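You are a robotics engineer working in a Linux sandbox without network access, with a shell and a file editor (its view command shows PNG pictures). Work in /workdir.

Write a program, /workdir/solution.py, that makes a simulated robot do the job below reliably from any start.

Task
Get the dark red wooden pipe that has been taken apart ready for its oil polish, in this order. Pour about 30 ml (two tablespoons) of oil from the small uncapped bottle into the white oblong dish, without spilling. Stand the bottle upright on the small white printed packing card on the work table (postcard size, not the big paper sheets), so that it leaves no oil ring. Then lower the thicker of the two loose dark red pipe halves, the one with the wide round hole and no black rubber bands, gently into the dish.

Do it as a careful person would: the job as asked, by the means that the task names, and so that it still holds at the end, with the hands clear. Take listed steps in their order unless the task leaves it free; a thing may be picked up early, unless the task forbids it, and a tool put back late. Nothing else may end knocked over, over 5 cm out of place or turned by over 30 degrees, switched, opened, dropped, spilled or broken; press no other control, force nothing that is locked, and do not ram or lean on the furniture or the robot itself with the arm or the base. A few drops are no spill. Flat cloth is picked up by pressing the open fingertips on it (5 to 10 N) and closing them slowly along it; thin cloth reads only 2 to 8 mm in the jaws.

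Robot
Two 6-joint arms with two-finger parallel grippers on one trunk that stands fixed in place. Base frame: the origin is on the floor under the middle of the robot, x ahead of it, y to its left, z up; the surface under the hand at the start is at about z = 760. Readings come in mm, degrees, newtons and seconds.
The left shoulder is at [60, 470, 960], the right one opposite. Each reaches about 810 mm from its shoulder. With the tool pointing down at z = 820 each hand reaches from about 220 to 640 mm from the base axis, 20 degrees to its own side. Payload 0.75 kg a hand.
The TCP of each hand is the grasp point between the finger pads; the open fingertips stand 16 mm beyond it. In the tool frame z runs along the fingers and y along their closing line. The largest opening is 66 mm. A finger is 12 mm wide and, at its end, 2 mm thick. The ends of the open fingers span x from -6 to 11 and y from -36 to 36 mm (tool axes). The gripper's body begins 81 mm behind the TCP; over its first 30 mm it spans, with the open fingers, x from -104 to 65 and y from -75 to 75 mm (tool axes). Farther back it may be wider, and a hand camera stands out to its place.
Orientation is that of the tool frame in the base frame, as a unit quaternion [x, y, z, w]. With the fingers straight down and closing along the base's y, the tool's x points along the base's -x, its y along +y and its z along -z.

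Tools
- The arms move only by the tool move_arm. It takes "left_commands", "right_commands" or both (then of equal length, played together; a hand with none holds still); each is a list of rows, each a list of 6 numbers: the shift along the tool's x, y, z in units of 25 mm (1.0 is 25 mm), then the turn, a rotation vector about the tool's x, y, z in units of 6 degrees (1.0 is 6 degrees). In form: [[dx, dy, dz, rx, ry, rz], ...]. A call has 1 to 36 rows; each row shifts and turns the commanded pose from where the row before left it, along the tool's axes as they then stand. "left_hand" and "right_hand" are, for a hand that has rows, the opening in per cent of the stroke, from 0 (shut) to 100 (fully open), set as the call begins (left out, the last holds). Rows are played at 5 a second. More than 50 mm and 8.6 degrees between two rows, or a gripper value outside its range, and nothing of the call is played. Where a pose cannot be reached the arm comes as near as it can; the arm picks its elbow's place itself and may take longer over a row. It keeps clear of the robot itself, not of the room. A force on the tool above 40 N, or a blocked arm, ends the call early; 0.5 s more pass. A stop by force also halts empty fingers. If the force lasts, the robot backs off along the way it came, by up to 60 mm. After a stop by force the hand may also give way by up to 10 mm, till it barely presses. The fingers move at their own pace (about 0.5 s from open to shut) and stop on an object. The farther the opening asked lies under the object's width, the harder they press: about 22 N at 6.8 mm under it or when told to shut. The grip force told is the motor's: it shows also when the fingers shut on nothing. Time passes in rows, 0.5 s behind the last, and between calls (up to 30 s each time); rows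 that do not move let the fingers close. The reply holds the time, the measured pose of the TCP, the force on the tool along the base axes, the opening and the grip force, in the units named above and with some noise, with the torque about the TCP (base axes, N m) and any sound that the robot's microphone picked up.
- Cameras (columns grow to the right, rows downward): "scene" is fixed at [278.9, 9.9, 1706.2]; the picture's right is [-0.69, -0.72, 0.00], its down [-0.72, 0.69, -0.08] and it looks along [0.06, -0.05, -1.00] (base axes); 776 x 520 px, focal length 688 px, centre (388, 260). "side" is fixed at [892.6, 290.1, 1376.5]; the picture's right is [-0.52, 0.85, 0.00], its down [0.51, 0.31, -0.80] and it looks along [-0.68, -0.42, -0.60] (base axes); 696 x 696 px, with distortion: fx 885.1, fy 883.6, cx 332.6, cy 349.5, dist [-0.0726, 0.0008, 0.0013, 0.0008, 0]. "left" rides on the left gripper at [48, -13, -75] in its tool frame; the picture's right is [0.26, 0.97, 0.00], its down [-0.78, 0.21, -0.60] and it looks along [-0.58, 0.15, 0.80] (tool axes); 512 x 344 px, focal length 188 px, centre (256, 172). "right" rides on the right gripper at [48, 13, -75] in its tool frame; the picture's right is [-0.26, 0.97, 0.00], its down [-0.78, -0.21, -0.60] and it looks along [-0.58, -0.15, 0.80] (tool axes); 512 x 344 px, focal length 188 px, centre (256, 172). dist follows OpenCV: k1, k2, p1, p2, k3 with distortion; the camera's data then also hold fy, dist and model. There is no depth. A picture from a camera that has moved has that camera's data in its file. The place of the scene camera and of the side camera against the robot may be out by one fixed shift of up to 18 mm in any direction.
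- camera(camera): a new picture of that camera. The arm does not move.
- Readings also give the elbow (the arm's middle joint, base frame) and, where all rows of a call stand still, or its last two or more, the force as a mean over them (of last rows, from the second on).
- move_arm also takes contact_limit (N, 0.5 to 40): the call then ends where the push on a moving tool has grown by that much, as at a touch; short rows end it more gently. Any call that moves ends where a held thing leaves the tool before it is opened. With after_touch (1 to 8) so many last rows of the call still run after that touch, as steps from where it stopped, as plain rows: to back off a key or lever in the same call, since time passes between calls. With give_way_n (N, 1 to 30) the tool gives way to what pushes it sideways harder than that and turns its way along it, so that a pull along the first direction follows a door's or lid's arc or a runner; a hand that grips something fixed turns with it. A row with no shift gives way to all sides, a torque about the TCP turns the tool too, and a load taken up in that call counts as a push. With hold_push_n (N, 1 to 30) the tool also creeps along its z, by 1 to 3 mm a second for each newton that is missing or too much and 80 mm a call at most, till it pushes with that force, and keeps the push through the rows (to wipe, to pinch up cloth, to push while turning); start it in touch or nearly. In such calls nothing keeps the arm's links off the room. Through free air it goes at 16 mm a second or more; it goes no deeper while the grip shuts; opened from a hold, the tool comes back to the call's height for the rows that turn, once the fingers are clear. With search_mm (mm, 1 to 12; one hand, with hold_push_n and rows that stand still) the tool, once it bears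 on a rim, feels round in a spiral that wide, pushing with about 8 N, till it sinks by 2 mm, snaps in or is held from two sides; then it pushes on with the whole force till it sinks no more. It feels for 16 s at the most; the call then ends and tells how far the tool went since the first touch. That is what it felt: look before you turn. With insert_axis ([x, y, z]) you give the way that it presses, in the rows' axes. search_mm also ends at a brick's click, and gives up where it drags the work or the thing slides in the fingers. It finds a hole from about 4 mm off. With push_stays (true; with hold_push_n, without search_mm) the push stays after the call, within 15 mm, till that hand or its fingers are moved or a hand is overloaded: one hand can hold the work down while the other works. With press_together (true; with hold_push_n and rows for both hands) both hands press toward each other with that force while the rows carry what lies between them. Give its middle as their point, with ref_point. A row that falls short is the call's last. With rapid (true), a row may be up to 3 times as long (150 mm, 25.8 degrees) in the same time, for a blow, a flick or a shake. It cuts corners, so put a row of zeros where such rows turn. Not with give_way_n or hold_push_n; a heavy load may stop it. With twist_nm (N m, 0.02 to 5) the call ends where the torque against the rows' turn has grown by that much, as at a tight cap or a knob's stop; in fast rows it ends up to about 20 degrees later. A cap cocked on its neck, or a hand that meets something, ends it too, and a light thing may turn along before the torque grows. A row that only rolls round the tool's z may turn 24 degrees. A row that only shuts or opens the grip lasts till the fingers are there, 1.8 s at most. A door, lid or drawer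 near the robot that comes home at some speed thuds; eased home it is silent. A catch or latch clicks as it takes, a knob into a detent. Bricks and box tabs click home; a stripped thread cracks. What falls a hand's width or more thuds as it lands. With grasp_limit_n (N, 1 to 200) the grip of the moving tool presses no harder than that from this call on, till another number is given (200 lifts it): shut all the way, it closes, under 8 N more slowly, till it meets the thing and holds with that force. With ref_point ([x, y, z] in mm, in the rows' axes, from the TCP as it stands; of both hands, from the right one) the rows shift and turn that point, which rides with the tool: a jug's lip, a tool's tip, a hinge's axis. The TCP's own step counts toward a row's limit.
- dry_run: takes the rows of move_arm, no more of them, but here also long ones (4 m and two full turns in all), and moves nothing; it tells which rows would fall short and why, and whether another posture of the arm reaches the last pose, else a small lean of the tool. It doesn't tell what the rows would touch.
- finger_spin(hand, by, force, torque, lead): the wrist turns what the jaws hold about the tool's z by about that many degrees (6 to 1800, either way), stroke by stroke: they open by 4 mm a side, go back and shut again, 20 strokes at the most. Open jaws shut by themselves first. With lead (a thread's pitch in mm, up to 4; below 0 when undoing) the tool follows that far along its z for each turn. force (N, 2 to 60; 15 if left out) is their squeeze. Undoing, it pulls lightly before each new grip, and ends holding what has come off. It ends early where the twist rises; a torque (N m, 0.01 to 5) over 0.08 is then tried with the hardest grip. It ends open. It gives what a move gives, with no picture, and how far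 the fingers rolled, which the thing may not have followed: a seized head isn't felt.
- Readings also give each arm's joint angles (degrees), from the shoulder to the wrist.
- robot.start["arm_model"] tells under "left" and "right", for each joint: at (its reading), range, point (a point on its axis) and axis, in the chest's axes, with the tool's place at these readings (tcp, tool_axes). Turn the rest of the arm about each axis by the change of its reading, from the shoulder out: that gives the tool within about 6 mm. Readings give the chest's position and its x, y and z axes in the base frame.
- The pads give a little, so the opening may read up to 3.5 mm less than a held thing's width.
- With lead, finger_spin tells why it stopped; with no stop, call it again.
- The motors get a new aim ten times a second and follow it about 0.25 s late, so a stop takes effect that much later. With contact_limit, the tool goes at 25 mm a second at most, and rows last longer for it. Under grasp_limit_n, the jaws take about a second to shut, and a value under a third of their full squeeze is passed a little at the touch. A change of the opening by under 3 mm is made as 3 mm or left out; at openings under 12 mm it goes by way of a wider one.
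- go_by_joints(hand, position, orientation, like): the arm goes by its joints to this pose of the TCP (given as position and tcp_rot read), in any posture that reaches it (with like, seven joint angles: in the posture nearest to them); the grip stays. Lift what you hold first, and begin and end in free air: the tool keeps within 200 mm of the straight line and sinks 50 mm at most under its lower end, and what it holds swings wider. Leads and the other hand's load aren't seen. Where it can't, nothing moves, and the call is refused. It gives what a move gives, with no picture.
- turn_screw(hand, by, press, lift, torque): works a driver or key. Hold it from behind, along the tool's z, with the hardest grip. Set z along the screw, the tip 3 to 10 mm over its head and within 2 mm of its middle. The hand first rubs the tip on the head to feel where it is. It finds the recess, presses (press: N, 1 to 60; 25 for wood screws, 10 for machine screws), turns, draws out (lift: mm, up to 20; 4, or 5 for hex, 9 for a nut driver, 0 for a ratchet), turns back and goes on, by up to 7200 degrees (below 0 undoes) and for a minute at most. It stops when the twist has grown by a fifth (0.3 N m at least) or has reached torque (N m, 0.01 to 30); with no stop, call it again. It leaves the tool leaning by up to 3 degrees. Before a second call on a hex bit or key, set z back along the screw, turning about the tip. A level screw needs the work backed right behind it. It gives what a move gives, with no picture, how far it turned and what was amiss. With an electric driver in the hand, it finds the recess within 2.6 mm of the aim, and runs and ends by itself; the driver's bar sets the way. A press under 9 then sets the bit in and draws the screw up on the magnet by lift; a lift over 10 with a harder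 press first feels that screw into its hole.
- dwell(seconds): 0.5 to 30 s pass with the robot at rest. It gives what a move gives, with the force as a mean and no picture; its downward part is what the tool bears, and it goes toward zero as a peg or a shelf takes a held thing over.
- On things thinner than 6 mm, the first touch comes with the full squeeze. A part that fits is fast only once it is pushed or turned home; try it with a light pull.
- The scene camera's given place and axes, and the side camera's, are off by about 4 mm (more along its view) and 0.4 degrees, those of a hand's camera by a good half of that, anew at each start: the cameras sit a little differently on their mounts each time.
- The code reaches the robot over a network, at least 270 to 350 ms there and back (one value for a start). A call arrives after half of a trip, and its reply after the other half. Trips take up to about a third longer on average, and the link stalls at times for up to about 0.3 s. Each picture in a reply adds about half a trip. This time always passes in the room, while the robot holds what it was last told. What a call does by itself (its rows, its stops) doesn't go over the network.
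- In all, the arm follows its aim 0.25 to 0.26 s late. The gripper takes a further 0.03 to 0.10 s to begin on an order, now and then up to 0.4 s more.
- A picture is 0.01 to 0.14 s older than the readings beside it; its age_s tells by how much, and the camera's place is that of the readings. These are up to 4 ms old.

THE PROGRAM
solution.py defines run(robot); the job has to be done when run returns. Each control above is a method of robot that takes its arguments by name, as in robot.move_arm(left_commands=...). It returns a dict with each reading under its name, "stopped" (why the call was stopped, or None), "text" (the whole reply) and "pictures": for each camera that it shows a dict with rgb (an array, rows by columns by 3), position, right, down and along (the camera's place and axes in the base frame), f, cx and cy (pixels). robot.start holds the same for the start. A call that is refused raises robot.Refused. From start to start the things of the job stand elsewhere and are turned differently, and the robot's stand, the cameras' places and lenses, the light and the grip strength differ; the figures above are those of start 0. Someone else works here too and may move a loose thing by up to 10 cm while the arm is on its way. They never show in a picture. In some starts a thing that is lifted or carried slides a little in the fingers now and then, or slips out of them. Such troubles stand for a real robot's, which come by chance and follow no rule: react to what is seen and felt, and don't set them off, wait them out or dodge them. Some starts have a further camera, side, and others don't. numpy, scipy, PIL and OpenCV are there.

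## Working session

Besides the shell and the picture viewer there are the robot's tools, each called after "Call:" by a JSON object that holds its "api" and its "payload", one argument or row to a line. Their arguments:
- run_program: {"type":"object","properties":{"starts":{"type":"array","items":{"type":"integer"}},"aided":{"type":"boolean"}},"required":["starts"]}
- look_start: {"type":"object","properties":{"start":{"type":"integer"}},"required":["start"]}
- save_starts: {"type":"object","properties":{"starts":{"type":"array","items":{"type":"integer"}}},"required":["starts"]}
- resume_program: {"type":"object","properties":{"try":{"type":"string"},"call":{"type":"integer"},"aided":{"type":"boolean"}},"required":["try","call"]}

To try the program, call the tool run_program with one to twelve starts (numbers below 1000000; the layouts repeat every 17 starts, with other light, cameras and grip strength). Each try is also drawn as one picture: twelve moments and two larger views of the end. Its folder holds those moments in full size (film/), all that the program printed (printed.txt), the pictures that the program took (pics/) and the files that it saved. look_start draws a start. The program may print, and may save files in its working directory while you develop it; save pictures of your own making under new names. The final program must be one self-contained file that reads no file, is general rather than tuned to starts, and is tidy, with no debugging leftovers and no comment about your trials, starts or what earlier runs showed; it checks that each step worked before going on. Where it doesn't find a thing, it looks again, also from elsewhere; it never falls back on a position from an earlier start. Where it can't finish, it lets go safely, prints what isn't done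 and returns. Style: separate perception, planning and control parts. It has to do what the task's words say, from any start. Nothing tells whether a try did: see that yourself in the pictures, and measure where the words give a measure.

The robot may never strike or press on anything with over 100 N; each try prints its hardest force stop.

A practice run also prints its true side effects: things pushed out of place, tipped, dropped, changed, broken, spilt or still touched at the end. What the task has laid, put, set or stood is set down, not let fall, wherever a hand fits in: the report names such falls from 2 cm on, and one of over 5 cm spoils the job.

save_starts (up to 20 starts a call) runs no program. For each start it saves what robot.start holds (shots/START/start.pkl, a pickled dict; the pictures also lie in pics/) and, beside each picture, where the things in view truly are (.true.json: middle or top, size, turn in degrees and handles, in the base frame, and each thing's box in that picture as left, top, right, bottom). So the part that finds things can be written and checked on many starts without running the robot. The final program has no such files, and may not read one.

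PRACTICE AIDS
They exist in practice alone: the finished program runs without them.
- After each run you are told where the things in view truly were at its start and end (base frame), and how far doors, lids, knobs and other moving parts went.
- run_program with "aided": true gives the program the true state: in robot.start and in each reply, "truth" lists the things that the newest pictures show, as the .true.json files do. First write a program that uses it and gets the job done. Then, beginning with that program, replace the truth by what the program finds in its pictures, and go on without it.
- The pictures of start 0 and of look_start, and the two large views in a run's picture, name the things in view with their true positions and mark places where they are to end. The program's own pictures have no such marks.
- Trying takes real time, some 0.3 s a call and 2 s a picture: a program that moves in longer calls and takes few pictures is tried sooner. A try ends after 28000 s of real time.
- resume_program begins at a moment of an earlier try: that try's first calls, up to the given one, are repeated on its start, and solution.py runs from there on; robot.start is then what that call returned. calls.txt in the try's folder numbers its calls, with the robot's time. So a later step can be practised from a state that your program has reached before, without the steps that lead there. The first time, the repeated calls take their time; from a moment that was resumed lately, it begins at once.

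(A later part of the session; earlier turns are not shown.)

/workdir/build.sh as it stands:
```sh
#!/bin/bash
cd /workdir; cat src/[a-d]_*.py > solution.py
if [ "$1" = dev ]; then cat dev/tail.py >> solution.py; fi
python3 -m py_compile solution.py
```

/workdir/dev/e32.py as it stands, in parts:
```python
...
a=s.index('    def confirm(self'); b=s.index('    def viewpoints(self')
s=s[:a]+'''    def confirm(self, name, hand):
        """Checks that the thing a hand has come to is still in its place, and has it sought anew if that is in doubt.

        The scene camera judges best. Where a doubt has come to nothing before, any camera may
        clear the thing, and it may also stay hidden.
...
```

View /workdir/viz/lvA.png

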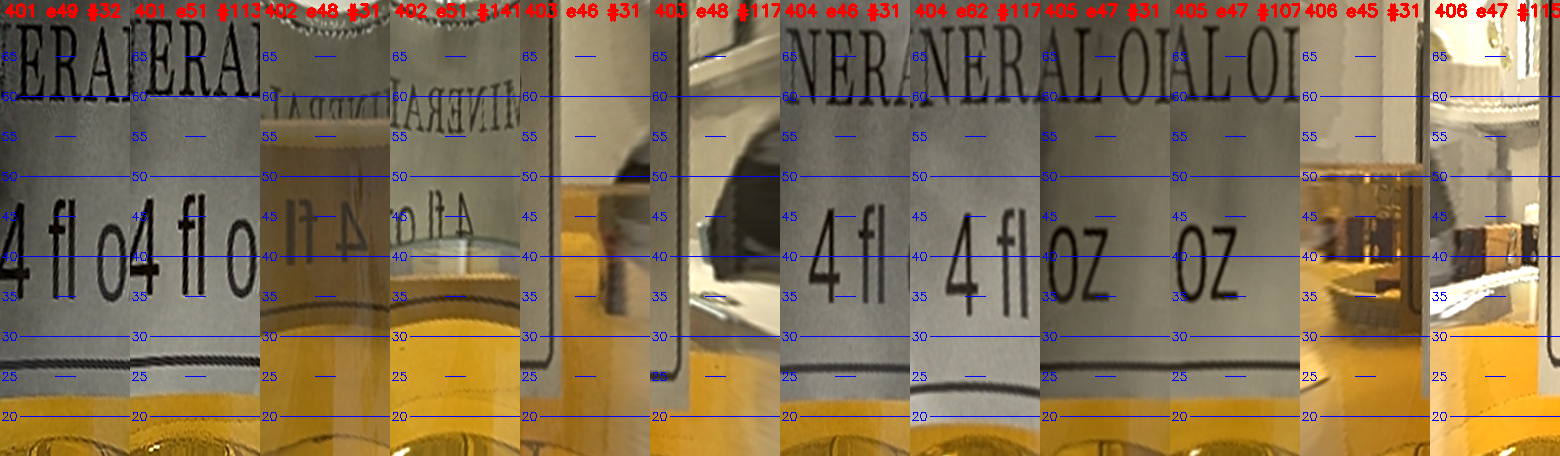

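View /workdir/viz/lvB.png

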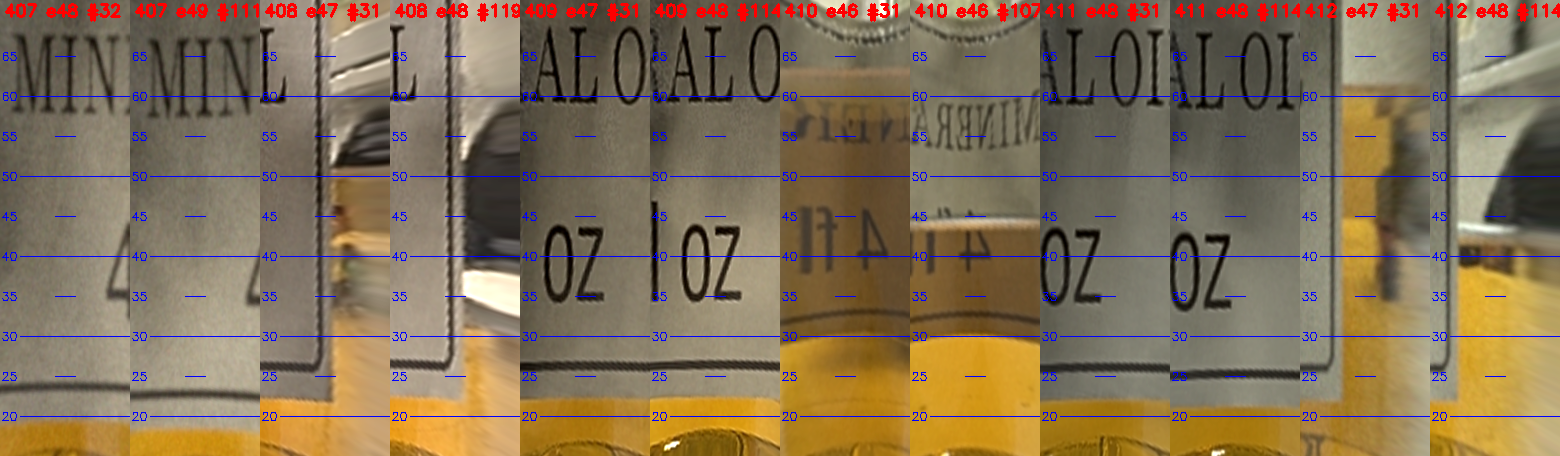

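```bash
cd /workdir && ./build.sh && wc -l solution.py && tail -15 solution.py && grep -n "open(\|pickle\|truth\|imwrite\|print(" solution.py; md5sum solution.py
```

```text
1732 solution.py
        for hand in HANDS:
            self.rest(hand)


def run(robot):
    job = Job(robot)
    try:
        job.do()
        print("The job is done.")
    except (Failure, robot.Refused) as failure:
        print(f"Stopped, as {failure}. Not done: {'; '.join(job.undone)}.")
        try:
            job.leave_safely()
        except (Failure, robot.Refused) as trouble:
            print(f"The hands could not be cleared away, as {trouble}.")
1650:        print(f"The dish holds about {self.oil:.0f} ml of oil.")
1691:                print(f"Trying again, as {setback}.")
1726:        print("The job is done.")
1728:        print(f"Stopped, as {failure}. Not done: {'; '.join(job.undone)}.")
1732:            print(f"The hands could not be cleared away, as {trouble}.")
f79a801bb205d5d12e6111a09340cb6f  solution.py
```

Call:
{"api": "run_program", "payload": {
  "starts": [413,414,415,416,417,418,419,420,421,422,423,424]
}}

```text
start 413: the program ran to its end; ended at 284 s after 160 calls; force stops 0; side effects: none; picture: runs/041_start413/film.png
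truly, at the start (base frame, mm): bottle of mineral oil middle [345.0, -150.0, 821.0], turned -90.0 degrees; oblong dish middle [435.0, 60.0, 768.0], turned -90.0 degrees; packing card middle [465.0, -160.0, 761.0], turned -90.0 degrees; padauk pipe bowl middle [310.0, 40.0, 777.0], turned -90.0 degrees; blue polishing cloth middle [487.0, 82.0, 772.0], its own corners [[458.0, 103.0, 767.0], [467.0, 55.0, 770.0], [513.0, 63.0, 764.0], [508.0, 111.0, 767.0]], 94% lying open; pat of beeswax middle [422.0, -22.0, 768.0], turned -127.0 degrees; padauk pipe stem middle [457.0, 25.0, 775.0], turned 84.0 degrees; lid middle [490.0, -300.0, 767.0], turned -90.0 degrees; bloodwood pipe stem middle [629.0, 187.0, 794.0], turned -27.0 degrees; rubber ring middle [630.0, 170.0, 785.0]; bloodwood pipe bowl middle [629.0, 187.0, 778.0], turned -27.0 degrees; walnut pipe stem middle [691.0, 163.0, 795.0], turned -35.0 degrees; walnut pipe bowl middle [691.0, 163.0, 779.0], turned -35.0 degrees
truly, at the end (base frame, mm): bottle of mineral oil middle [468.0, -160.0, 823.0], turned -114.0 degrees; oblong dish middle [435.0, 60.0, 768.0], turned -90.0 degrees; packing card middle [465.0, -160.0, 761.0], turned -90.0 degrees; padauk pipe bowl middle [429.0, 131.0, 782.0], turned 150.0 degrees; lid middle [490.0, -300.0, 767.0], turned -90.0 degrees; bar of buffing compound middle [670.0, -440.0, 771.0], turned -76.0 degrees; bloodwood pipe stem middle [629.0, 187.0, 794.0], turned -27.0 degrees; lid middle [685.0, -325.0, 780.0], turned -78.0 degrees; blue polishing cloth middle [487.0, 82.0, 771.0], its own corners [[458.0, 103.0, 766.0], [468.0, 55.0, 766.0], [511.0, 63.0, 763.0], [507.0, 111.0, 767.0]], 91% lying open
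The dish holds about 30 ml of oil.
The job is done.

start 414: the program ran to its end; ended at 287 s after 160 calls; force stops 0; side effects: none; picture: runs/041_start414/film.png
truly, at the start (base frame, mm): bottle of mineral oil middle [295.0, -150.0, 821.0], turned -90.0 degrees; oblong dish middle [385.0, 60.0, 768.0], turned -90.0 degrees; packing card middle [415.0, -160.0, 761.0], turned -90.0 degrees; padauk pipe bowl middle [260.0, 40.0, 777.0], turned -90.0 degrees; padauk pipe stem middle [407.0, 25.0, 775.0], turned 84.0 degrees; blue polishing cloth middle [437.0, 82.0, 772.0], its own corners [[408.0, 103.0, 767.0], [417.0, 55.0, 770.0], [463.0, 63.0, 764.0], [458.0, 111.0, 767.0]], 94% lying open; lid middle [440.0, -300.0, 767.0], turned -90.0 degrees; pat of beeswax middle [372.0, -22.0, 768.0], turned -127.0 degrees; bloodwood pipe stem middle [579.0, 187.0, 794.0], turned -27.0 degrees; rubber ring middle [580.0, 170.0, 785.0]; bloodwood pipe bowl middle [579.0, 187.0, 778.0], turned -27.0 degrees; lid middle [635.0, -325.0, 780.0], turned -78.0 degrees; walnut pipe stem middle [641.0, 163.0, 795.0], turned -35.0 degrees; tin of paste wax middle [635.0, -325.0, 770.0], turned -78.0 degrees; paper towel middle [615.0, -15.0, 760.0], its own corners [[475.0, 235.0, 761.0], [475.0, -265.0, 762.0], [755.0, -265.0, 763.0], [755.0, 235.0, 760.0]], 100% lying open; walnut pipe bowl middle [641.0, 163.0, 779.0], turned -35.0 degrees
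truly, at the end (base frame, mm): bottle of mineral oil middle [418.0, -160.0, 823.0], turned -130.0 degrees; oblong dish middle [385.0, 60.0, 768.0], turned -90.0 degrees; packing card middle [415.0, -160.0, 761.0], turned -90.0 degrees; padauk pipe bowl middle [381.0, 126.0, 782.0], turned 150.0 degrees; lid middle [440.0, -300.0, 767.0], turned -90.0 degrees; bar of buffing compound middle [620.0, -440.0, 771.0], turned -76.0 degrees; bloodwood pipe stem middle [579.0, 187.0, 794.0], turned -27.0 degrees; lid middle [635.0, -325.0, 780.0], turned -78.0 degrees; bloodwood pipe bowl middle [579.0, 187.0, 778.0], turned -27.0 degrees; tin of paste wax middle [635.0, -325.0, 770.0], turned -78.0 degrees; rubber ring middle [580.0, 170.0, 785.0]; oak pipe stem middle [665.0, 425.0, 776.0], turned 7.0 degrees; left eye shield of the buffer middle [752.0, -450.0, 954.0], turned to -0.0 degrees (shut 0.0, open 95.0); blue polishing cloth middle [437.0, 82.0, 771.0], its own corners [[408.0, 103.0, 766.0], [418.0, 55.0, 766.0], [461.0, 63.0, 763.0], [457.0, 111.0, 767.0]], 91% lying open; oak pipe bowl middle [677.0, 475.0, 782.0], turned 3.0 degrees; yellow rag middle [601.0, -586.0, 762.0], its own corners [[531.0, -533.0, 762.0], [546.0, -654.0, 761.0], [667.0, -635.0, 765.0], [648.0, -517.0, 763.0]], 95% lying open
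truly, parts that move: left eye shield of the buffer turns from 0 (shut) to 95 (open) degrees: -0 at the start, -0 to -0 on the way, -0 at the end
The dish holds about 30 ml of oil.
The job is done.

start 415: the program ran to its end; ended at 268 s after 155 calls; force stops 0; side effects: none; picture: runs/041_start415/film.png
truly, at the start (base frame, mm): bottle of mineral oil middle [384.0, -52.0, 821.0], turned 130.0 degrees; oblong dish middle [485.0, 60.0, 768.0], turned -90.0 degrees; packing card middle [482.0, -154.0, 761.0], turned -17.0 degrees; padauk pipe bowl middle [358.0, 128.0, 777.0], turned 108.0 degrees; pat of beeswax middle [472.0, -22.0, 768.0], turned -127.0 degrees; padauk pipe stem middle [507.0, 25.0, 775.0], turned 84.0 degrees; blue polishing cloth middle [537.0, 82.0, 772.0], its own corners [[508.0, 103.0, 767.0], [517.0, 55.0, 770.0], [563.0, 63.0, 764.0], [558.0, 111.0, 767.0]], 94% lying open; lid middle [540.0, -300.0, 767.0], turned -90.0 degrees; bloodwood pipe stem middle [679.0, 187.0, 794.0], turned -27.0 degrees; rubber ring middle [680.0, 170.0, 785.0]; bloodwood pipe bowl middle [679.0, 187.0, 778.0], turned -27.0 degrees
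truly, at the end (base frame, mm): bottle of mineral oil middle [480.0, -158.0, 823.0], turned 115.0 degrees; oblong dish middle [485.0, 60.0, 768.0], turned -90.0 degrees; packing card middle [482.0, -154.0, 761.0], turned -17.0 degrees; padauk pipe bowl middle [478.0, 128.0, 782.0], turned 136.0 degrees; lid middle [540.0, -300.0, 767.0], turned -90.0 degrees
The dish holds about 31 ml of oil.
The job is done.

start 416: the program ran to its end; ended at 275 s after 160 calls; force stops 0; side effects: none; picture: runs/041_start416/film.png
truly, at the start (base frame, mm): bottle of mineral oil middle [295.0, -100.0, 821.0], turned -90.0 degrees; oblong dish middle [385.0, 110.0, 768.0], turned -90.0 degrees; packing card middle [415.0, -110.0, 761.0], turned -90.0 degrees; padauk pipe bowl middle [260.0, 90.0, 777.0], turned -90.0 degrees; blue polishing cloth middle [437.0, 132.0, 772.0], its own corners [[408.0, 153.0, 767.0], [417.0, 105.0, 770.0], [463.0, 113.0, 764.0], [458.0, 161.0, 767.0]], 94% lying open; padauk pipe stem middle [407.0, 76.0, 775.0], turned 84.0 degrees; pat of beeswax middle [372.0, 28.0, 768.0], turned -127.0 degrees; lid middle [440.0, -250.0, 767.0], turned -90.0 degrees; bloodwood pipe stem middle [579.0, 237.0, 794.0], turned -27.0 degrees; rubber ring middle [580.0, 220.0, 785.0]; bloodwood pipe bowl middle [579.0, 237.0, 778.0], turned -27.0 degrees; walnut pipe stem middle [641.0, 213.0, 795.0], turned -35.0 degrees; rubber ring middle [640.0, 197.0, 785.0]; walnut pipe bowl middle [641.0, 213.0, 779.0], turned -35.0 degrees; order list middle [656.0, 268.0, 761.0], its own corners [[510.0, 367.0, 760.0], [524.0, 152.0, 761.0], [802.0, 170.0, 760.0], [788.0, 385.0, 760.0]], 100% lying open; maple pipe stem middle [686.0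, 195.0, 794.0], turned -28.0 degrees
truly, at the end (base frame, mm): bottle of mineral oil middle [418.0, -111.0, 823.0], turned -138.0 degrees; oblong dish middle [385.0, 110.0, 768.0], turned -90.0 degrees; packing card middle [415.0, -110.0, 761.0], turned -90.0 degrees; padauk pipe bowl middle [380.0, 176.0, 782.0], turned 149.0 degrees; lid middle [440.0, -250.0, 767.0], turned -90.0 degrees; bloodwood pipe stem middle [579.0, 237.0, 794.0], turned -27.0 degrees; blue polishing cloth middle [437.0, 132.0, 771.0], its own corners [[408.0, 153.0, 766.0], [418.0, 105.0, 766.0], [461.0, 113.0, 763.0], [457.0, 161.0, 767.0]], 91% lying open; bloodwood pipe bowl middle [579.0, 237.0, 778.0], turned -27.0 degrees; rubber ring middle [580.0, 220.0, 785.0]; bar of buffing compound middle [620.0, -390.0, 771.0], turned -76.0 degrees; yellow rag middle [601.0, -536.0, 762.0], its own corners [[531.0, -482.0, 762.0], [546.0, -604.0, 761.0], [667.0, -585.0, 765.0], [649.0, -467.0, 763.0]], 95% lying open; lid middle [635.0, -275.0, 780.0], turned -78.0 degrees; left eye shield of the buffer middle [752.0, -400.0, 954.0], turned to -0.0 degrees (shut 0.0, open 95.0); padauk pipe stem middle [407.0, 76.0, 775.0], turned 84.0 degrees; tin of paste wax middle [635.0, -275.0, 770.0], turned -78.0 degrees; walnut pipe stem middle [641.0, 213.0, 795.0], turned -35.0 degrees
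truly, parts that move: left eye shield of the buffer turns from 0 (shut) to 95 (open) degrees: -0 at the start, -0 to -0 on the way, -0 at the end
The dish holds about 31 ml of oil.
The job is done.

start 417: the program ran to its end; ended at 265 s after 156 calls; force stops 0; side effects: none; picture: runs/041_start417/film.png
truly, at the start (base frame, mm): bottle of mineral oil middle [390.0, -193.0, 821.0], turned -19.0 degrees; oblong dish middle [418.0, 43.0, 768.0], turned 102.0 degrees; packing card middle [465.0, -160.0, 761.0], turned -90.0 degrees; padauk pipe bowl middle [310.0, 40.0, 777.0], turned -90.0 degrees; padauk pipe stem middle [389.0, 72.0, 775.0], turned -84.0 degrees; pat of beeswax middle [413.0, 126.0, 768.0], turned 65.0 degrees; blue polishing cloth middle [372.0, 10.0, 772.0], its own corners [[405.0, -4.0, 767.0], [386.0, 41.0, 770.0], [343.0, 24.0, 764.0], [357.0, -22.0, 767.0]], 94% lying open; lid middle [490.0, -300.0, 767.0], turned -90.0 degrees; bloodwood pipe stem middle [629.0, 187.0, 794.0], turned -27.0 degrees; bloodwood pipe bowl middle [629.0, 187.0, 778.0], turned -27.0 degrees; walnut pipe stem middle [691.0, 163.0, 795.0], turned -35.0 degrees
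truly, at the end (base frame, mm): bottle of mineral oil middle [466.0, -159.0, 823.0], turned -18.0 degrees; oblong dish middle [418.0, 43.0, 768.0], turned 102.0 degrees; packing card middle [465.0, -160.0, 761.0], turned -90.0 degrees; padauk pipe bowl middle [436.0, -19.0, 782.0], turned -33.0 degrees; lid middle [490.0, -300.0, 767.0], turned -90.0 degrees; pat of beeswax middle [413.0, 126.0, 768.0], turned 65.0 degrees; bar of buffing compound middle [670.0, -440.0, 771.0], turned -76.0 degrees; padauk pipe stem middle [389.0, 72.0, 775.0], turned -84.0 degrees; bloodwood pipe stem middle [629.0, 187.0, 794.0], turned -27.0 degrees; lid middle [685.0, -325.0, 780.0], turned -78.0 degrees
The dish holds about 30 ml of oil.
The job is done.

start 418: the program ran to its end; ended at 140 s after 68 calls; force stops 0; side effects: oil bottle tipped; spilled 15 ml or g; oil bottle was dropped, not set down; something was spilt; picture: runs/041_start418/film.png
truly, at the start (base frame, mm): bottle of mineral oil middle [379.0, -66.0, 821.0], turned -38.0 degrees; oblong dish middle [449.0, 112.0, 768.0], turned 92.0 degrees; packing card middle [465.0, -110.0, 761.0], turned -90.0 degrees; padauk pipe bowl middle [310.0, 90.0, 777.0], turned -90.0 degrees; padauk pipe stem middle [426.0, 145.0, 775.0], turned -94.0 degrees; pat of beeswax middle [458.0, 194.0, 768.0], turned 55.0 degrees; blue polishing cloth middle [398.0, 87.0, 772.0], its own corners [[428.0, 68.0, 767.0], [417.0, 115.0, 770.0], [372.0, 105.0, 764.0], [378.0, 58.0, 767.0]], 93% lying open; lid middle [490.0, -250.0, 767.0], turned -90.0 degrees; bloodwood pipe stem middle [629.0, 237.0, 794.0], turned -27.0 degrees; bloodwood pipe bowl middle [629.0, 237.0, 778.0], turned -27.0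 degrees; walnut pipe stem middle [691.0, 213.0, 795.0], turned -35.0 degrees; walnut pipe bowl middle [691.0, 213.0, 779.0], turned -35.0 degrees
truly, at the end (base frame, mm): bottle of mineral oil middle [377.0, -93.0, 783.0], turned -30.0 degrees; oblong dish middle [449.0, 112.0, 768.0], turned 92.0 degrees; packing card middle [465.0, -110.0, 761.0], turned -90.0 degrees; padauk pipe bowl middle [310.0, 90.0, 777.0], turned -90.0 degrees; lid middle [490.0, -250.0, 767.0], turned -90.0 degrees; pat of beeswax middle [458.0, 194.0, 768.0], turned 55.0 degrees; padauk pipe stem middle [426.0, 145.0, 775.0], turned -94.0 degrees; blue polishing cloth middle [398.0, 87.0, 772.0], its own corners [[428.0, 68.0, 767.0], [417.0, 115.0, 770.0], [372.0, 105.0, 764.0], [378.0, 58.0, 767.0]], 93% lying open; bar of buffing compound middle [670.0, -390.0, 771.0], turned -76.0 degrees
Trying again, as the bottle slipped out of the fingers.
Stopped, as the bottle is nowhere to be seen standing on the table. Not done: pour the oil; stand the bottle on the card; lower the pipe bowl into the dish.

start 419: the program ran to its end; ended at 258 s after 161 calls; force stops 0; side effects: none; picture: runs/041_start419/film.png
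truly, at the start (base frame, mm): bottle of mineral oil middle [285.0, -69.0, 821.0], turned -159.0 degrees; oblong dish middle [403.0, 95.0, 768.0], turned 86.0 degrees; packing card middle [399.0, -117.0, 761.0], turned -5.0 degrees; padauk pipe bowl middle [260.0, 40.0, 777.0], turned -90.0 degrees; padauk pipe stem middle [384.0, 131.0, 775.0], turned -100.0 degrees; blue polishing cloth middle [349.0, 76.0, 772.0], its own corners [[377.0, 53.0, 767.0], [372.0, 102.0, 770.0], [325.0, 97.0, 764.0], [327.0, 49.0, 767.0]], 94% lying open; lid middle [440.0, -300.0, 767.0], turned -90.0 degrees; pat of beeswax middle [421.0, 176.0, 768.0], turned 49.0 degrees; bloodwood pipe stem middle [579.0, 187.0, 794.0], turned -27.0 degrees; rubber ring middle [580.0, 170.0, 785.0]; bloodwood pipe bowl middle [579.0, 187.0, 778.0], turned -27.0 degrees; paper towel middle [615.0, -15.0, 760.0], its own corners [[475.0, 235.0, 761.0], [475.0, -265.0, 762.0], [755.0, -265.0, 763.0], [755.0, 235.0, 760.0]], 100% lying open; rubber ring middle [659.0, -64.0, 762.0]; lid middle [635.0, -325.0, 780.0], turned -78.0 degrees; walnut pipe stem middle [641.0, 163.0, 795.0], turned -35.0 degrees; tin of paste wax middle [635.0, -325.0, 770.0], turned -78.0 degrees
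truly, at the end (base frame, mm): bottle of mineral oil middle [400.0, -115.0, 823.0], turned 151.0 degrees; oblong dish middle [403.0, 95.0, 768.0], turned 86.0 degrees; packing card middle [399.0, -117.0, 761.0], turned -5.0 degrees; padauk pipe bowl middle [404.0, 29.0, 782.0], turned -49.0 degrees; lid middle [440.0, -300.0, 767.0], turned -90.0 degrees; pat of beeswax middle [421.0, 175.0, 768.0], turned 49.0 degrees; padauk pipe stem middle [384.0, 131.0, 775.0], turned -100.0 degrees; bar of buffing compound middle [620.0, -440.0, 771.0], turned -76.0 degrees; lid middle [635.0, -325.0, 780.0], turned -78.0 degrees; bloodwood pipe stem middle [579.0, 187.0, 794.0], turned -27.0 degrees; tin of paste wax middle [635.0, -325.0, 770.0], turned -78.0 degrees; left eye shield of the buffer middle [752.0, -450.0, 954.0], turned to -0.0 degrees (shut 0.0, open 95.0); bloodwood pipe bowl middle [579.0, 187.0, 778.0], turned -27.0 degrees; rubber ring middle [580.0, 170.0, 785.0]; blue polishing cloth middle [350.0, 76.0, 771.0], its own corners [[377.0, 53.0, 766.0], [371.0, 102.0, 766.0], [327.0, 97.0, 764.0], [328.0, 49.0, 767.0]], 91% lying open; yellow rag middle [601.0, -586.0, 762.0], its own corners [[531.0, -533.0, 762.0], [546.0, -654.0, 761.0], [667.0, -635.0, 765.0], [648.0, -517.0, 763.0]], 95% lying open
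truly, parts that move: left eye shield of the buffer turns from 0 (shut) to 95 (open) degrees: -0 at the start, -0 to -0 on the way, -0 at the end
The dish holds about 30 ml of oil.
The job is done.

start 420: the program ran to its end; ended at 325 s after 180 calls; force stops 0; side effects: none; picture: runs/041_start420/film.png
truly, at the start (base frame, mm): bottle of mineral oil middle [295.0, -150.0, 821.0], turned -90.0 degrees; oblong dish middle [385.0, 60.0, 768.0], turned -90.0 degrees; packing card middle [415.0, -160.0, 761.0], turned -90.0 degrees; padauk pipe bowl middle [260.0, 40.0, 777.0], turned -90.0 degrees; lid middle [440.0, -300.0, 767.0], turned -90.0 degrees; pat of beeswax middle [372.0, -22.0, 768.0], turned -127.0 degrees; padauk pipe stem middle [407.0, 25.0, 775.0], turned 84.0 degrees; blue polishing cloth middle [437.0, 82.0, 772.0], its own corners [[408.0, 103.0, 767.0], [417.0, 55.0, 770.0], [463.0, 63.0, 764.0], [458.0, 111.0, 767.0]], 94% lying open; lid middle [635.0, -325.0, 780.0], turned -78.0 degrees; tin of paste wax middle [635.0, -325.0, 770.0], turned -78.0 degrees; bloodwood pipe stem middle [579.0, 187.0, 794.0], turned -27.0 degrees; rubber ring middle [580.0, 170.0, 785.0]; paper towel middle [615.0, -15.0, 760.0], its own corners [[475.0, 235.0, 761.0], [475.0, -265.0, 762.0], [755.0, -265.0, 763.0], [755.0, 235.0, 760.0]], 100% lying open; bloodwood pipe bowl middle [579.0, 187.0, 778.0], turned -27.0 degrees; rubber ring middle [659.0, -64.0, 762.0]; bar of buffing compound middle [620.0, -440.0, 771.0], turned -76.0 degrees
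truly, at the end (base frame, mm): bottle of mineral oil middle [417.0, -160.0, 823.0], turned -142.0 degrees; oblong dish middle [385.0, 60.0, 768.0], turned -90.0 degrees; packing card middle [415.0, -160.0, 761.0], turned -90.0 degrees; padauk pipe bowl middle [377.0, 125.0, 782.0], turned 165.0 degrees; lid middle [440.0, -300.0, 767.0], turned -90.0 degrees; bloodwood pipe stem middle [579.0, 187.0, 794.0], turned -27.0 degrees; bar of buffing compound middle [620.0, -440.0, 771.0], turned -76.0 degrees; lid middle [635.0, -325.0, 780.0], turned -78.0 degrees; bloodwood pipe bowl middle [579.0, 187.0, 778.0], turned -27.0 degrees; rubber ring middle [580.0, 170.0, 785.0]; tin of paste wax middle [635.0, -325.0, 770.0], turned -78.0 degrees; oak pipe stem middle [665.0, 425.0, 776.0], turned 7.0 degrees; left eye shield of the buffer middle [752.0, -450.0, 954.0], turned to -0.0 degrees (shut 0.0, open 95.0); blue polishing cloth middle [437.0, 82.0, 771.0], its own corners [[408.0, 103.0, 766.0], [418.0, 55.0, 766.0], [461.0, 63.0, 763.0], [457.0, 111.0, 767.0]], 91% lying open; oak pipe bowl middle [677.0, 475.0, 782.0], turned 3.0 degrees; yellow rag middle [601.0, -586.0, 762.0], its own corners [[531.0, -533.0, 762.0], [546.0, -654.0, 761.0], [667.0, -635.0, 765.0], [648.0, -517.0, 763.0]], 95% lying open
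truly, parts that move: left eye shield of the buffer turns from 0 (shut) to 95 (open) degrees: -0 at the start, -0 to -0 on the way, -0 at the end
Trying again, as the bottle slid down to its neck.
The dish holds about 30 ml of oil.
The job is done.

start 421: the program ran to its end; ended at 256 s after 155 calls; force stops 0; side effects: none; picture: runs/041_start421/film.png
truly, at the start (base frame, mm): bottle of mineral oil middle [363.0, -163.0, 821.0], turned -30.0 degrees; oblong dish middle [435.0, 10.0, 768.0], turned -90.0 degrees; packing card middle [454.0, -179.0, 761.0], turned -90.0 degrees; padauk pipe bowl middle [324.0, 54.0, 777.0], turned 151.0 degrees; pat of beeswax middle [422.0, -72.0, 768.0], turned -127.0 degrees; blue polishing cloth middle [487.0, 32.0, 772.0], its own corners [[458.0, 53.0, 767.0], [467.0, 5.0, 770.0], [513.0, 13.0, 764.0], [508.0, 61.0, 767.0]], 94% lying open; padauk pipe stem middle [457.0, -25.0, 775.0], turned 84.0 degrees; lid middle [490.0, -350.0, 767.0], turned -90.0 degrees; bloodwood pipe stem middle [629.0, 137.0, 794.0], turned -27.0 degrees; rubber ring middle [630.0, 120.0, 785.0]; bloodwood pipe bowl middle [629.0, 137.0, 778.0], turned -27.0 degrees; paper towel middle [665.0, -65.0, 760.0], its own corners [[525.0, 185.0, 761.0], [525.0, -315.0, 762.0], [805.0, -315.0, 763.0], [805.0, 185.0, 760.0]], 100% lying open; walnut pipe stem middle [691.0, 113.0, 795.0], turned -35.0 degrees; rubber ring middle [690.0, 97.0, 785.0]; rubber ring middle [709.0, -114.0, 762.0]; lid middle [685.0, -375.0, 780.0], turned -78.0 degrees
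truly, at the end (base frame, mm): bottle of mineral oil middle [454.0, -177.0, 823.0], turned -41.0 degrees; oblong dish middle [435.0, 10.0, 768.0], turned -90.0 degrees; packing card middle [454.0, -179.0, 761.0], turned -90.0 degrees; padauk pipe bowl middle [431.0, 76.0, 782.0], turned 118.0 degrees; lid middle [490.0, -350.0, 767.0], turned -90.0 degrees; lid middle [685.0, -375.0, 780.0], turned -78.0 degrees; pat of beeswax middle [422.0, -72.0, 768.0], turned -127.0 degrees; bar of buffing compound middle [670.0, -490.0, 771.0], turned -76.0 degrees
The dish holds about 29 ml of oil.
The job is done.

start 422: the program ran to its end; ended at 262 s after 155 calls; force stops 0; side effects: none; picture: runs/041_start422/film.png
truly, at the start (base frame, mm): bottle of mineral oil middle [340.0, -125.0, 821.0], turned -69.0 degrees; oblong dish middle [426.0, 92.0, 768.0], turned 86.0 degrees; packing card middle [433.0, -136.0, 761.0], turned -77.0 degrees; padauk pipe bowl middle [310.0, 90.0, 777.0], turned -90.0 degrees; lid middle [490.0, -250.0, 767.0], turned -90.0 degrees; blue polishing cloth middle [372.0, 73.0, 772.0], its own corners [[400.0, 50.0, 767.0], [395.0, 99.0, 770.0], [348.0, 94.0, 764.0], [350.0, 45.0, 767.0]], 93% lying open; padauk pipe stem middle [406.0, 128.0, 775.0], turned -100.0 degrees; pat of beeswax middle [444.0, 173.0, 768.0], turned 49.0 degrees
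truly, at the end (base frame, mm): bottle of mineral oil middle [434.0, -136.0, 823.0], turned -90.0 degrees; oblong dish middle [426.0, 92.0, 768.0], turned 87.0 degrees; packing card middle [433.0, -136.0, 761.0], turned -77.0 degrees; padauk pipe bowl middle [438.0, 60.0, 782.0], turned -4.0 degrees; lid middle [490.0, -250.0, 767.0], turned -90.0 degrees; pat of beeswax middle [444.0, 173.0, 768.0], turned 49.0 degrees; padauk pipe stem middle [406.0, 128.0, 775.0], turned -100.0 degrees; bloodwood pipe stem middle [629.0, 237.0, 794.0], turned -27.0 degrees; bloodwood pipe bowl middle [629.0, 237.0, 778.0], turned -27.0 degrees; blue polishing cloth middle [373.0, 73.0, 771.0], its own corners [[400.0, 50.0, 766.0], [394.0, 99.0, 766.0], [350.0, 93.0, 763.0], [351.0, 45.0, 767.0]], 92% lying open; bar of buffing compound middle [670.0, -390.0, 771.0], turned -76.0 degrees
The dish holds about 31 ml of oil.
The job is done.

start 423: the program ran to its end; ended at 257 s after 160 calls; force stops 0; side effects: none; picture: runs/041_start423/film.png
truly, at the start (base frame, mm): bottle of mineral oil middle [328.0, -99.0, 821.0], turned 62.0 degrees; oblong dish middle [426.0, 106.0, 768.0], turned -87.0 degrees; packing card middle [439.0, -102.0, 761.0], turned 100.0 degrees; padauk pipe bowl middle [302.0, 130.0, 777.0], turned 68.0 degrees; pat of beeswax middle [417.0, 24.0, 768.0], turned -125.0 degrees; padauk pipe stem middle [449.0, 73.0, 775.0], turned 86.0 degrees; blue polishing cloth middle [477.0, 131.0, 772.0], its own corners [[447.0, 150.0, 767.0], [458.0, 103.0, 770.0], [503.0, 113.0, 764.0], [497.0, 160.0, 767.0]], 94% lying open; lid middle [490.0, -250.0, 767.0], turned -90.0 degrees; bloodwood pipe stem middle [629.0, 237.0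, 794.0], turned -27.0 degrees; bloodwood pipe bowl middle [629.0, 237.0, 778.0], turned -27.0 degrees
truly, at the end (base frame, mm): bottle of mineral oil middle [439.0, -101.0, 823.0], turned 40.0 degrees; oblong dish middle [426.0, 106.0, 768.0], turned -87.0 degrees; packing card middle [439.0, -102.0, 761.0], turned 100.0 degrees; padauk pipe bowl middle [412.0, 172.0, 782.0], turned 2.0 degrees; lid middle [490.0, -250.0, 767.0], turned -90.0 degrees; blue polishing cloth middle [476.0, 131.0, 771.0], its own corners [[447.0, 151.0, 766.0], [459.0, 103.0, 766.0], [502.0, 113.0, 764.0], [495.0, 161.0, 767.0]], 90% lying open; bar of buffing compound middle [670.0, -390.0, 771.0], turned -76.0 degrees; padauk pipe stem middle [449.0, 73.0, 775.0], turned 86.0 degrees
The dish holds about 31 ml of oil.
The job is done.

start 424: the program ran to its end; ended at 249 s after 154 calls; force stops 0; side effects: none; picture: runs/041_start424/film.png
truly, at the start (base frame, mm): bottle of mineral oil middle [338.0, -104.0, 821.0], turned 23.0 degrees; oblong dish middle [435.0, 110.0, 768.0], turned -90.0 degrees; packing card middle [457.0, -107.0, 761.0], turned -57.0 degrees; padauk pipe bowl middle [302.0, 181.0, 777.0], turned -102.0 degrees; pat of beeswax middle [422.0, 28.0, 768.0], turned -127.0 degrees; padauk pipe stem middle [457.0, 75.0, 775.0], turned 84.0 degrees; lid middle [490.0, -250.0, 767.0], turned -90.0 degrees; blue polishing cloth middle [487.0, 132.0, 772.0], its own corners [[458.0, 153.0, 767.0], [467.0, 105.0, 770.0], [513.0, 113.0, 764.0], [508.0, 161.0, 767.0]], 94% lying open; bloodwood pipe stem middle [629.0, 237.0, 794.0], turned -27.0 degrees; rubber ring middle [630.0, 220.0, 785.0]; bloodwood pipe bowl middle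 [629.0, 237.0, 778.0], turned -27.0 degrees; paper towel middle [665.0, 35.0, 760.0], its own corners [[525.0, 285.0, 761.0], [525.0, -215.0, 762.0], [805.0, -215.0, 763.0], [805.0, 285.0, 760.0]], 100% lying open; lid middle [685.0, -275.0, 780.0], turned -78.0 degrees
truly, at the end (base frame, mm): bottle of mineral oil middle [457.0, -106.0, 823.0], turned 0.0 degrees; oblong dish middle [435.0, 110.0, 768.0], turned -90.0 degrees; packing card middle [457.0, -107.0, 761.0], turned -57.0 degrees; padauk pipe bowl middle [429.0, 175.0, 782.0], turned 0.0 degrees; lid middle [490.0, -250.0, 767.0], turned -90.0 degrees; blue polishing cloth middle [487.0, 132.0, 771.0], its own corners [[458.0, 153.0, 766.0], [468.0, 105.0, 766.0], [511.0, 113.0, 764.0], [507.0, 161.0, 767.0]], 91% lying open; bloodwood pipe stem middle [629.0, 237.0, 794.0], turned -27.0 degrees; bar of buffing compound middle [670.0, -390.0, 771.0], turned -76.0 degrees; bloodwood pipe bowl middle [629.0, 237.0, 778.0], turned -27.0 degrees; rubber ring middle [630.0, 220.0, 785.0]; padauk pipe stem middle [457.0, 75.0, 775.0], turned 84.0 degrees
The dish holds about 29 ml of oil.
The job is done.
```

View /workdir/runs/041_start418/film.png

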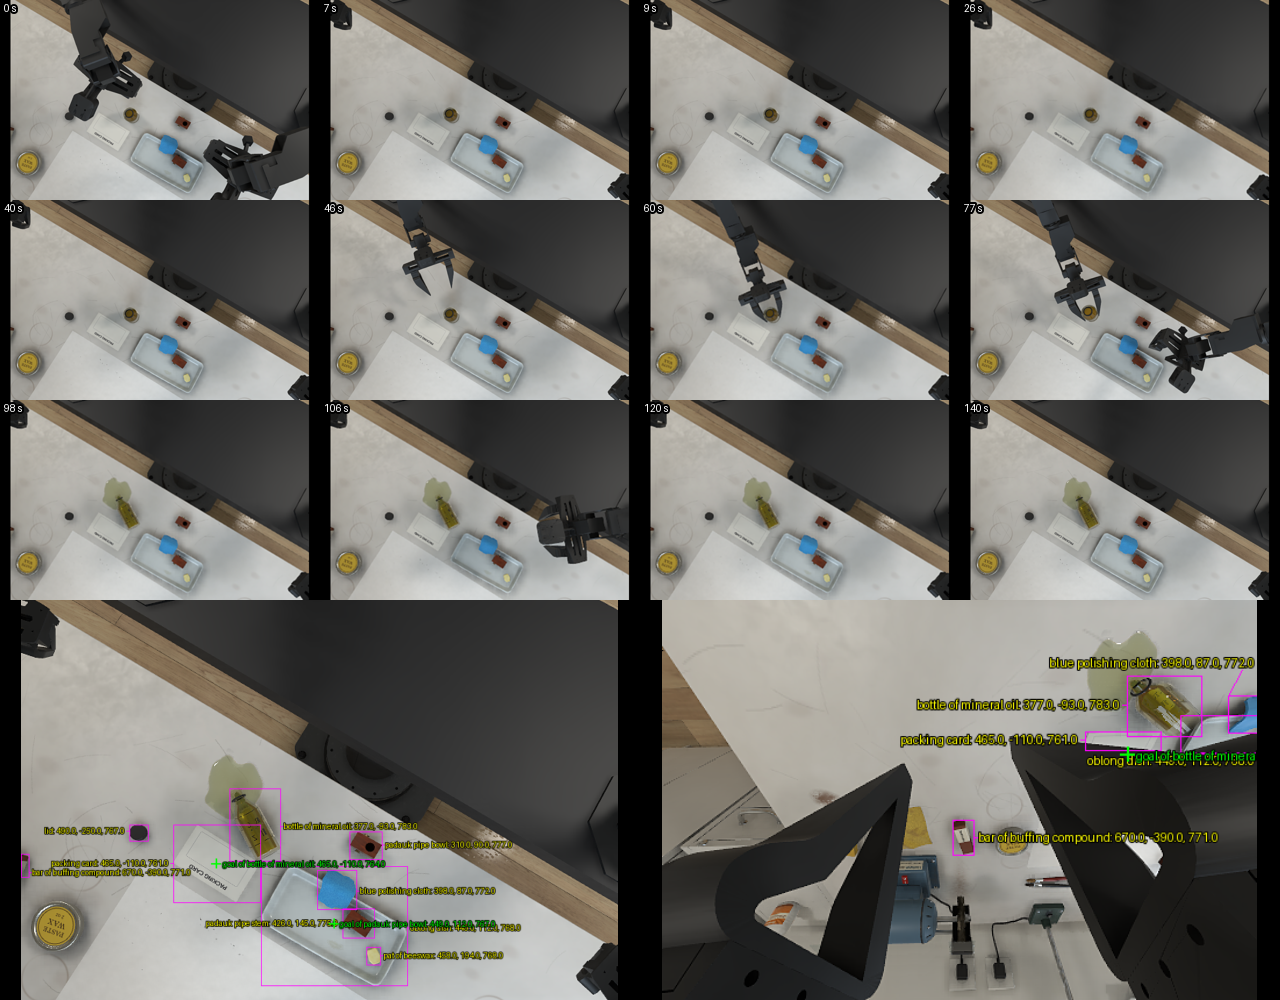

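```bash
cd /workdir && cut -c1-260 runs/041_start418/calls.txt | sed -n 25,70p; ls runs/041_start418/pics | grep png | tr '\n' ' '
```

```text
25 51.6 s camera
26 54.4 s move_arm
27 54.8 s camera
28 55.8 s camera
29 57.9 s move_arm
30 60.0 s move_arm
31 60.4 s camera
32 63.8 s move_arm
33 64.2 s camera
34 75.5 s move_arm
35 75.8 s camera
36 77.0 s camera
37 77.6 s camera
38 79.6 s move_arm
39 81.8 s move_arm
40 85.1 s move_arm
41 88.1 s move_arm
42 90.2 s move_arm
43 93.5 s move_arm
44 98.1 s move_arm
45 98.5 s camera
46 99.4 s camera
47 102.7 s move_arm
48 103.1 s camera
49 105.9 s move_arm
50 106.2 s camera
51 108.7 s move_arm
52 109.0 s camera
53 111.4 s move_arm
54 111.8 s camera
55 115.4 s move_arm
56 115.8 s camera
57 119.6 s move_arm
58 122.7 s move_arm
59 123.1 s camera
60 126.0 s move_arm
61 126.3 s camera
62 128.7 s move_arm
63 129.1 s camera
64 131.5 s move_arm
65 131.8 s camera
66 135.5 s move_arm
67 135.8 s camera
68 139.8 s move_arm
000_left.png 000_right.png 000_scene.png 000_side.png 004_scene.png 005_scene.png 006_scene.png 007_scene.png 008_scene.png 011_left.png 013_left.png 017_right.png 020_right.png 022_scene.png 023_scene.png 026_scene.png 027_right.png 029_scene.png 030_right.png 032_scene.png 033_right.png 037_right.png 039_right.png 042_left.png 043_scene.png 044_left.png 055_scene.png 056_scene.png 058_left.png 061_left.png 063_left.png 065_left.png 068_left.png 072_right.png 075_right.png 077_right.png 079_right.png 082_right.png 
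```

```bash
cd /workdir && cp solution.py /tmp/final_041.py && cat > solution.py <<'EOF'
import numpy as np, cv2
def run(robot):
    s = robot.start
    print({k: v for k, v in s.items() if k.startswith("right") or k in ("t", "text")})
    for n, c in enumerate(("right", "scene", "left", "right", "scene")):
        r = robot.camera(camera=c)
        cv2.imwrite(f"diag{n}_{c}.png", np.ascontiguousarray(r["pictures"][c]["rgb"][:, :, ::-1]))
        print(c, r.get("t"), r.get("right_grip_width"))
EOF
```

```text
(no output)
```

Call:
{"api": "resume_program", "payload": {
  "try": "041_start418",
  "call": 38
}}

```text
start 418: the program ran to its end; ended at 82 s after 5 calls; force stops 0; side effects: oil bottle is still touched; picture: runs/042_start418/film.png
truly, at the start (base frame, mm): bottle of mineral oil middle [379.0, -66.0, 821.0], turned -38.0 degrees; oblong dish middle [449.0, 112.0, 768.0], turned 92.0 degrees; packing card middle [465.0, -110.0, 761.0], turned -90.0 degrees; padauk pipe bowl middle [310.0, 90.0, 777.0], turned -90.0 degrees; padauk pipe stem middle [426.0, 145.0, 775.0], turned -94.0 degrees; pat of beeswax middle [458.0, 194.0, 768.0], turned 55.0 degrees; blue polishing cloth middle [398.0, 87.0, 772.0], its own corners [[428.0, 68.0, 767.0], [417.0, 115.0, 770.0], [372.0, 105.0, 764.0], [378.0, 58.0, 767.0]], 93% lying open; lid middle [490.0, -250.0, 767.0], turned -90.0 degrees; bloodwood pipe stem middle [629.0, 237.0, 794.0], turned -27.0 degrees; bloodwood pipe bowl middle [629.0, 237.0, 778.0], turned -27.0 degrees; walnut pipe stem middle [691.0, 213.0, 795.0], turned -35.0 degrees; walnut pipe bowl middle [691.0, 213.0, 779.0], turned -35.0 degrees
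truly, at the end (base frame, mm): bottle of mineral oil middle [395.0, -40.0, 883.0], turned -34.0 degrees; oblong dish middle [449.0, 112.0, 768.0], turned 92.0 degrees; packing card middle [465.0, -110.0, 761.0], turned -90.0 degrees; padauk pipe bowl middle [310.0, 90.0, 777.0], turned -90.0 degrees; padauk pipe stem middle [426.0, 145.0, 775.0], turned -94.0 degrees; blue polishing cloth middle [398.0, 87.0, 772.0], its own corners [[428.0, 68.0, 767.0], [417.0, 115.0, 770.0], [372.0, 105.0, 764.0], [378.0, 58.0, 767.0]], 93% lying open; pat of beeswax middle [458.0, 194.0, 768.0], turned 55.0 degrees; lid middle [490.0, -250.0, 767.0], turned -90.0 degrees; rubber ring middle [630.0, 220.0, 785.0]; bloodwood pipe stem middle [629.0, 237.0, 794.0], turned -27.0 degrees; bloodwood pipe bowl middle [629.0, 237.0, 778.0], turned -27.0 degrees; paper towel middle [665.0, 35.0, 760.0], its own corners [[525.0, 285.0, 761.0], [525.0, -215.0, 762.0], [805.0, -215.0, 763.0], [805.0, 285.0, 760.0]], 100% lying open; rubber ring middle [709.0, -14.0, 762.0]; walnut pipe stem middle [691.0, 213.0, 795.0], turned -35.0 degrees; walnut pipe bowl middle [691.0, 213.0, 779.0], turned -35.0 degrees; rubber ring middle [732.0, -29.0, 762.0]
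{'text': "t: 79.6\nleft_position: [368.7, 174.1, 897.3]\nleft_tcp_rot: [-0.033, 0.952, -0.218, 0.213]\nleft_contact_force: [0.1, -2.3, 5.6]\nleft_moment: [0.23, 0.16, -0.01]\nleft_grip_width: 66.0\nleft_grip_force: 0.0\nleft_joint angles: [43.8, 4.6, 0.0, 125.8, 0.2, 14.2, 47.4]\nleft_elbow: [119.9, 412.1, 1254.0]\nright_position: [399.0, -36.6, 865.7]\nright_tcp_rot: [-0.377, 0.782, 0.219, 0.444]\nright_contact_force: [-8.3, -12.4, 3.0]\nright_moment: [0.26, -0.28, 0.08]\nright_grip_width: 43.2\nright_grip_force: 22.4\nright_joint angles: [51.9, 27.0, 0.0, 113.9, -0.5, -20.3, 0.9]\nright_elbow: [177.1, -320.8, 1199.8]\nright joints allow a turn about the tool's z of: [170.0, -180.0]\nchest position: [-0.1, -0.1, 959.9]\nchest axes: [[1.0, 0.0, 0.0], [0.0, 1.0, 0.0], [0.0, 0.0, 1.0]]", 't': 79.6, 'right_position': [399.0, -36.6, 865.7], 'right_tcp_rot': [-0.377, 0.782, 0.219, 0.444], 'right_contact_force': [-8.3, -12.4, 3.0], 'right_moment': [0.26, -0.28, 0.08], 'right_grip_width': 43.2, 'right_grip_force': 22.4, 'right_joint angles': [51.9, 27.0, 0.0, 113.9, -0.5, -20.3, 0.9], 'right_elbow': [177.1, -320.8, 1199.8], "right joints allow a turn about the tool's z of": [170.0, -180.0]}
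right None None
scene None None
left None None
right None None
scene None None
```

Call:
{"api": "resume_program", "payload": {
  "try": "041_start418",
  "call": 39
}}

```text
start 418: the program ran to its end; ended at 85 s after 5 calls; force stops 0; side effects: oil bottle is still touched; picture: runs/043_start418/film.png
truly, at the start (base frame, mm): bottle of mineral oil middle [379.0, -66.0, 821.0], turned -38.0 degrees; oblong dish middle [449.0, 112.0, 768.0], turned 92.0 degrees; packing card middle [465.0, -110.0, 761.0], turned -90.0 degrees; padauk pipe bowl middle [310.0, 90.0, 777.0], turned -90.0 degrees; padauk pipe stem middle [426.0, 145.0, 775.0], turned -94.0 degrees; pat of beeswax middle [458.0, 194.0, 768.0], turned 55.0 degrees; blue polishing cloth middle [398.0, 87.0, 772.0], its own corners [[428.0, 68.0, 767.0], [417.0, 115.0, 770.0], [372.0, 105.0, 764.0], [378.0, 58.0, 767.0]], 93% lying open; lid middle [490.0, -250.0, 767.0], turned -90.0 degrees; bloodwood pipe stem middle [629.0, 237.0, 794.0], turned -27.0 degrees; bloodwood pipe bowl middle [629.0, 237.0, 778.0], turned -27.0 degrees; walnut pipe stem middle [691.0, 213.0, 795.0], turned -35.0 degrees; walnut pipe bowl middle [691.0, 213.0, 779.0], turned -35.0 degrees
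truly, at the end (base frame, mm): bottle of mineral oil middle [390.0, -56.0, 820.0], turned -35.0 degrees; oblong dish middle [449.0, 112.0, 768.0], turned 92.0 degrees; packing card middle [465.0, -110.0, 761.0], turned -90.0 degrees; padauk pipe bowl middle [310.0, 90.0, 777.0], turned -90.0 degrees; padauk pipe stem middle [426.0, 145.0, 775.0], turned -94.0 degrees; blue polishing cloth middle [398.0, 87.0, 772.0], its own corners [[428.0, 68.0, 767.0], [417.0, 115.0, 770.0], [372.0, 105.0, 764.0], [378.0, 58.0, 767.0]], 93% lying open; pat of beeswax middle [458.0, 194.0, 768.0], turned 55.0 degrees; lid middle [490.0, -250.0, 767.0], turned -90.0 degrees; paper towel middle [665.0, 35.0, 760.0], its own corners [[525.0, 285.0, 761.0], [525.0, -215.0, 762.0], [805.0, -215.0, 763.0], [805.0, 285.0, 760.0]], 100% lying open; rubber ring middle [630.0, 220.0, 785.0]; bloodwood pipe stem middle [629.0, 237.0, 794.0], turned -27.0 degrees; bloodwood pipe bowl middle [629.0, 237.0, 778.0], turned -27.0 degrees; rubber ring middle [709.0, -14.0, 762.0]; rubber ring middle [732.0, -29.0, 762.0]; rubber ring middle [690.0, 197.0, 785.0]; walnut pipe stem middle [691.0, 213.0, 795.0], turned -35.0 degrees
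{'text': "t: 82.0\nleft_position: [368.9, 174.8, 896.9]\nleft_tcp_rot: [-0.033, 0.952, -0.216, 0.214]\nleft_contact_force: [0.4, 0.7, -1.0]\nleft_moment: [-0.2, -0.17, 0.03]\nleft_grip_width: 66.0\nleft_grip_force: 0.0\nleft_joint angles: [43.8, 4.6, 0.0, 125.9, -0.5, 14.2, 48.1]\nleft_elbow: [119.9, 412.1, 1254.0]\nright_position: [418.3, -9.3, 865.6]\nright_tcp_rot: [-0.382, 0.783, 0.219, 0.44]\nright_contact_force: [3.2, 3.3, 1.4]\nright_moment: [-0.39, 0.21, 0.06]\nright_grip_width: 0.0\nright_grip_force: 17.7\nright_joint angles: [52.0, 31.1, 0.0, 105.3, -1.7, -15.2, 1.8]\nright_elbow: [187.1, -307.8, 1185.8]\nright joints allow a turn about the tool's z of: [170.0, -180.0]\nchest position: [-0.1, -0.1, 959.9]\nchest axes: [[1.0, 0.0, 0.0], [0.0, 1.0, 0.0], [0.0, 0.0, 1.0]]\nstopped in row 3 (right hand): the held thing left the tool; the commanded pose is now the measured one", 't': 82.0, 'right_position': [418.3, -9.3, 865.6], 'right_tcp_rot': [-0.382, 0.783, 0.219, 0.44], 'right_contact_force': [3.2, 3.3, 1.4], 'right_moment': [-0.39, 0.21, 0.06], 'right_grip_width': 0.0, 'right_grip_force': 17.7, 'right_joint angles': [52.0, 31.1, 0.0, 105.3, -1.7, -15.2, 1.8], 'right_elbow': [187.1, -307.8, 1185.8], "right joints allow a turn about the tool's z of": [170.0, -180.0]}
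right None None
scene None None
left None None
right None None
scene None None
```

```bash
cd /workdir && ls runs/043_start418 runs/043_start418/pics runs/043_start418/film; python3 - <<'EOF'
import cv2, numpy as np
d='/workdir/runs/043_start418/'
r=cv2.imread(d+'diag0_right.png'); l=cv2.imread(d+'diag2_left.png'); s=cv2.imread(d+'diag1_scene.png'); r2=cv2.imread(d+'diag3_right.png')
big=lambda im:cv2.resize(im,(768,516),interpolation=cv2.INTER_CUBIC)
s=cv2.resize(s[160:375,160:480],(768,516),interpolation=cv2.INTER_CUBIC)
cv2.imwrite('/workdir/viz/a.png',np.vstack([np.hstack([big(r),big(l)]),np.hstack([s,big(r2)])]))
EOF
```

```text
runs/043_start418:
calls.txt
diag0_right.png
diag1_scene.png
diag2_left.png
diag3_right.png
diag4_scene.png
film
film.png
pics
printed.txt
solution.py

runs/043_start418/film:
00_78s.png
01_78s.png
02_83s.png
03_83s.png
04_83s.png
05_83s.png
06_85s.png
07_85s.png
08_85s.png
09_85s.png
10_85s.png
11_85s.png

runs/043_start418/pics:
053_right.json
053_right.png
054_scene.json
054_scene.png
055_left.json
055_left.png
056_right.json
056_right.png
057_scene.json
057_scene.png
```

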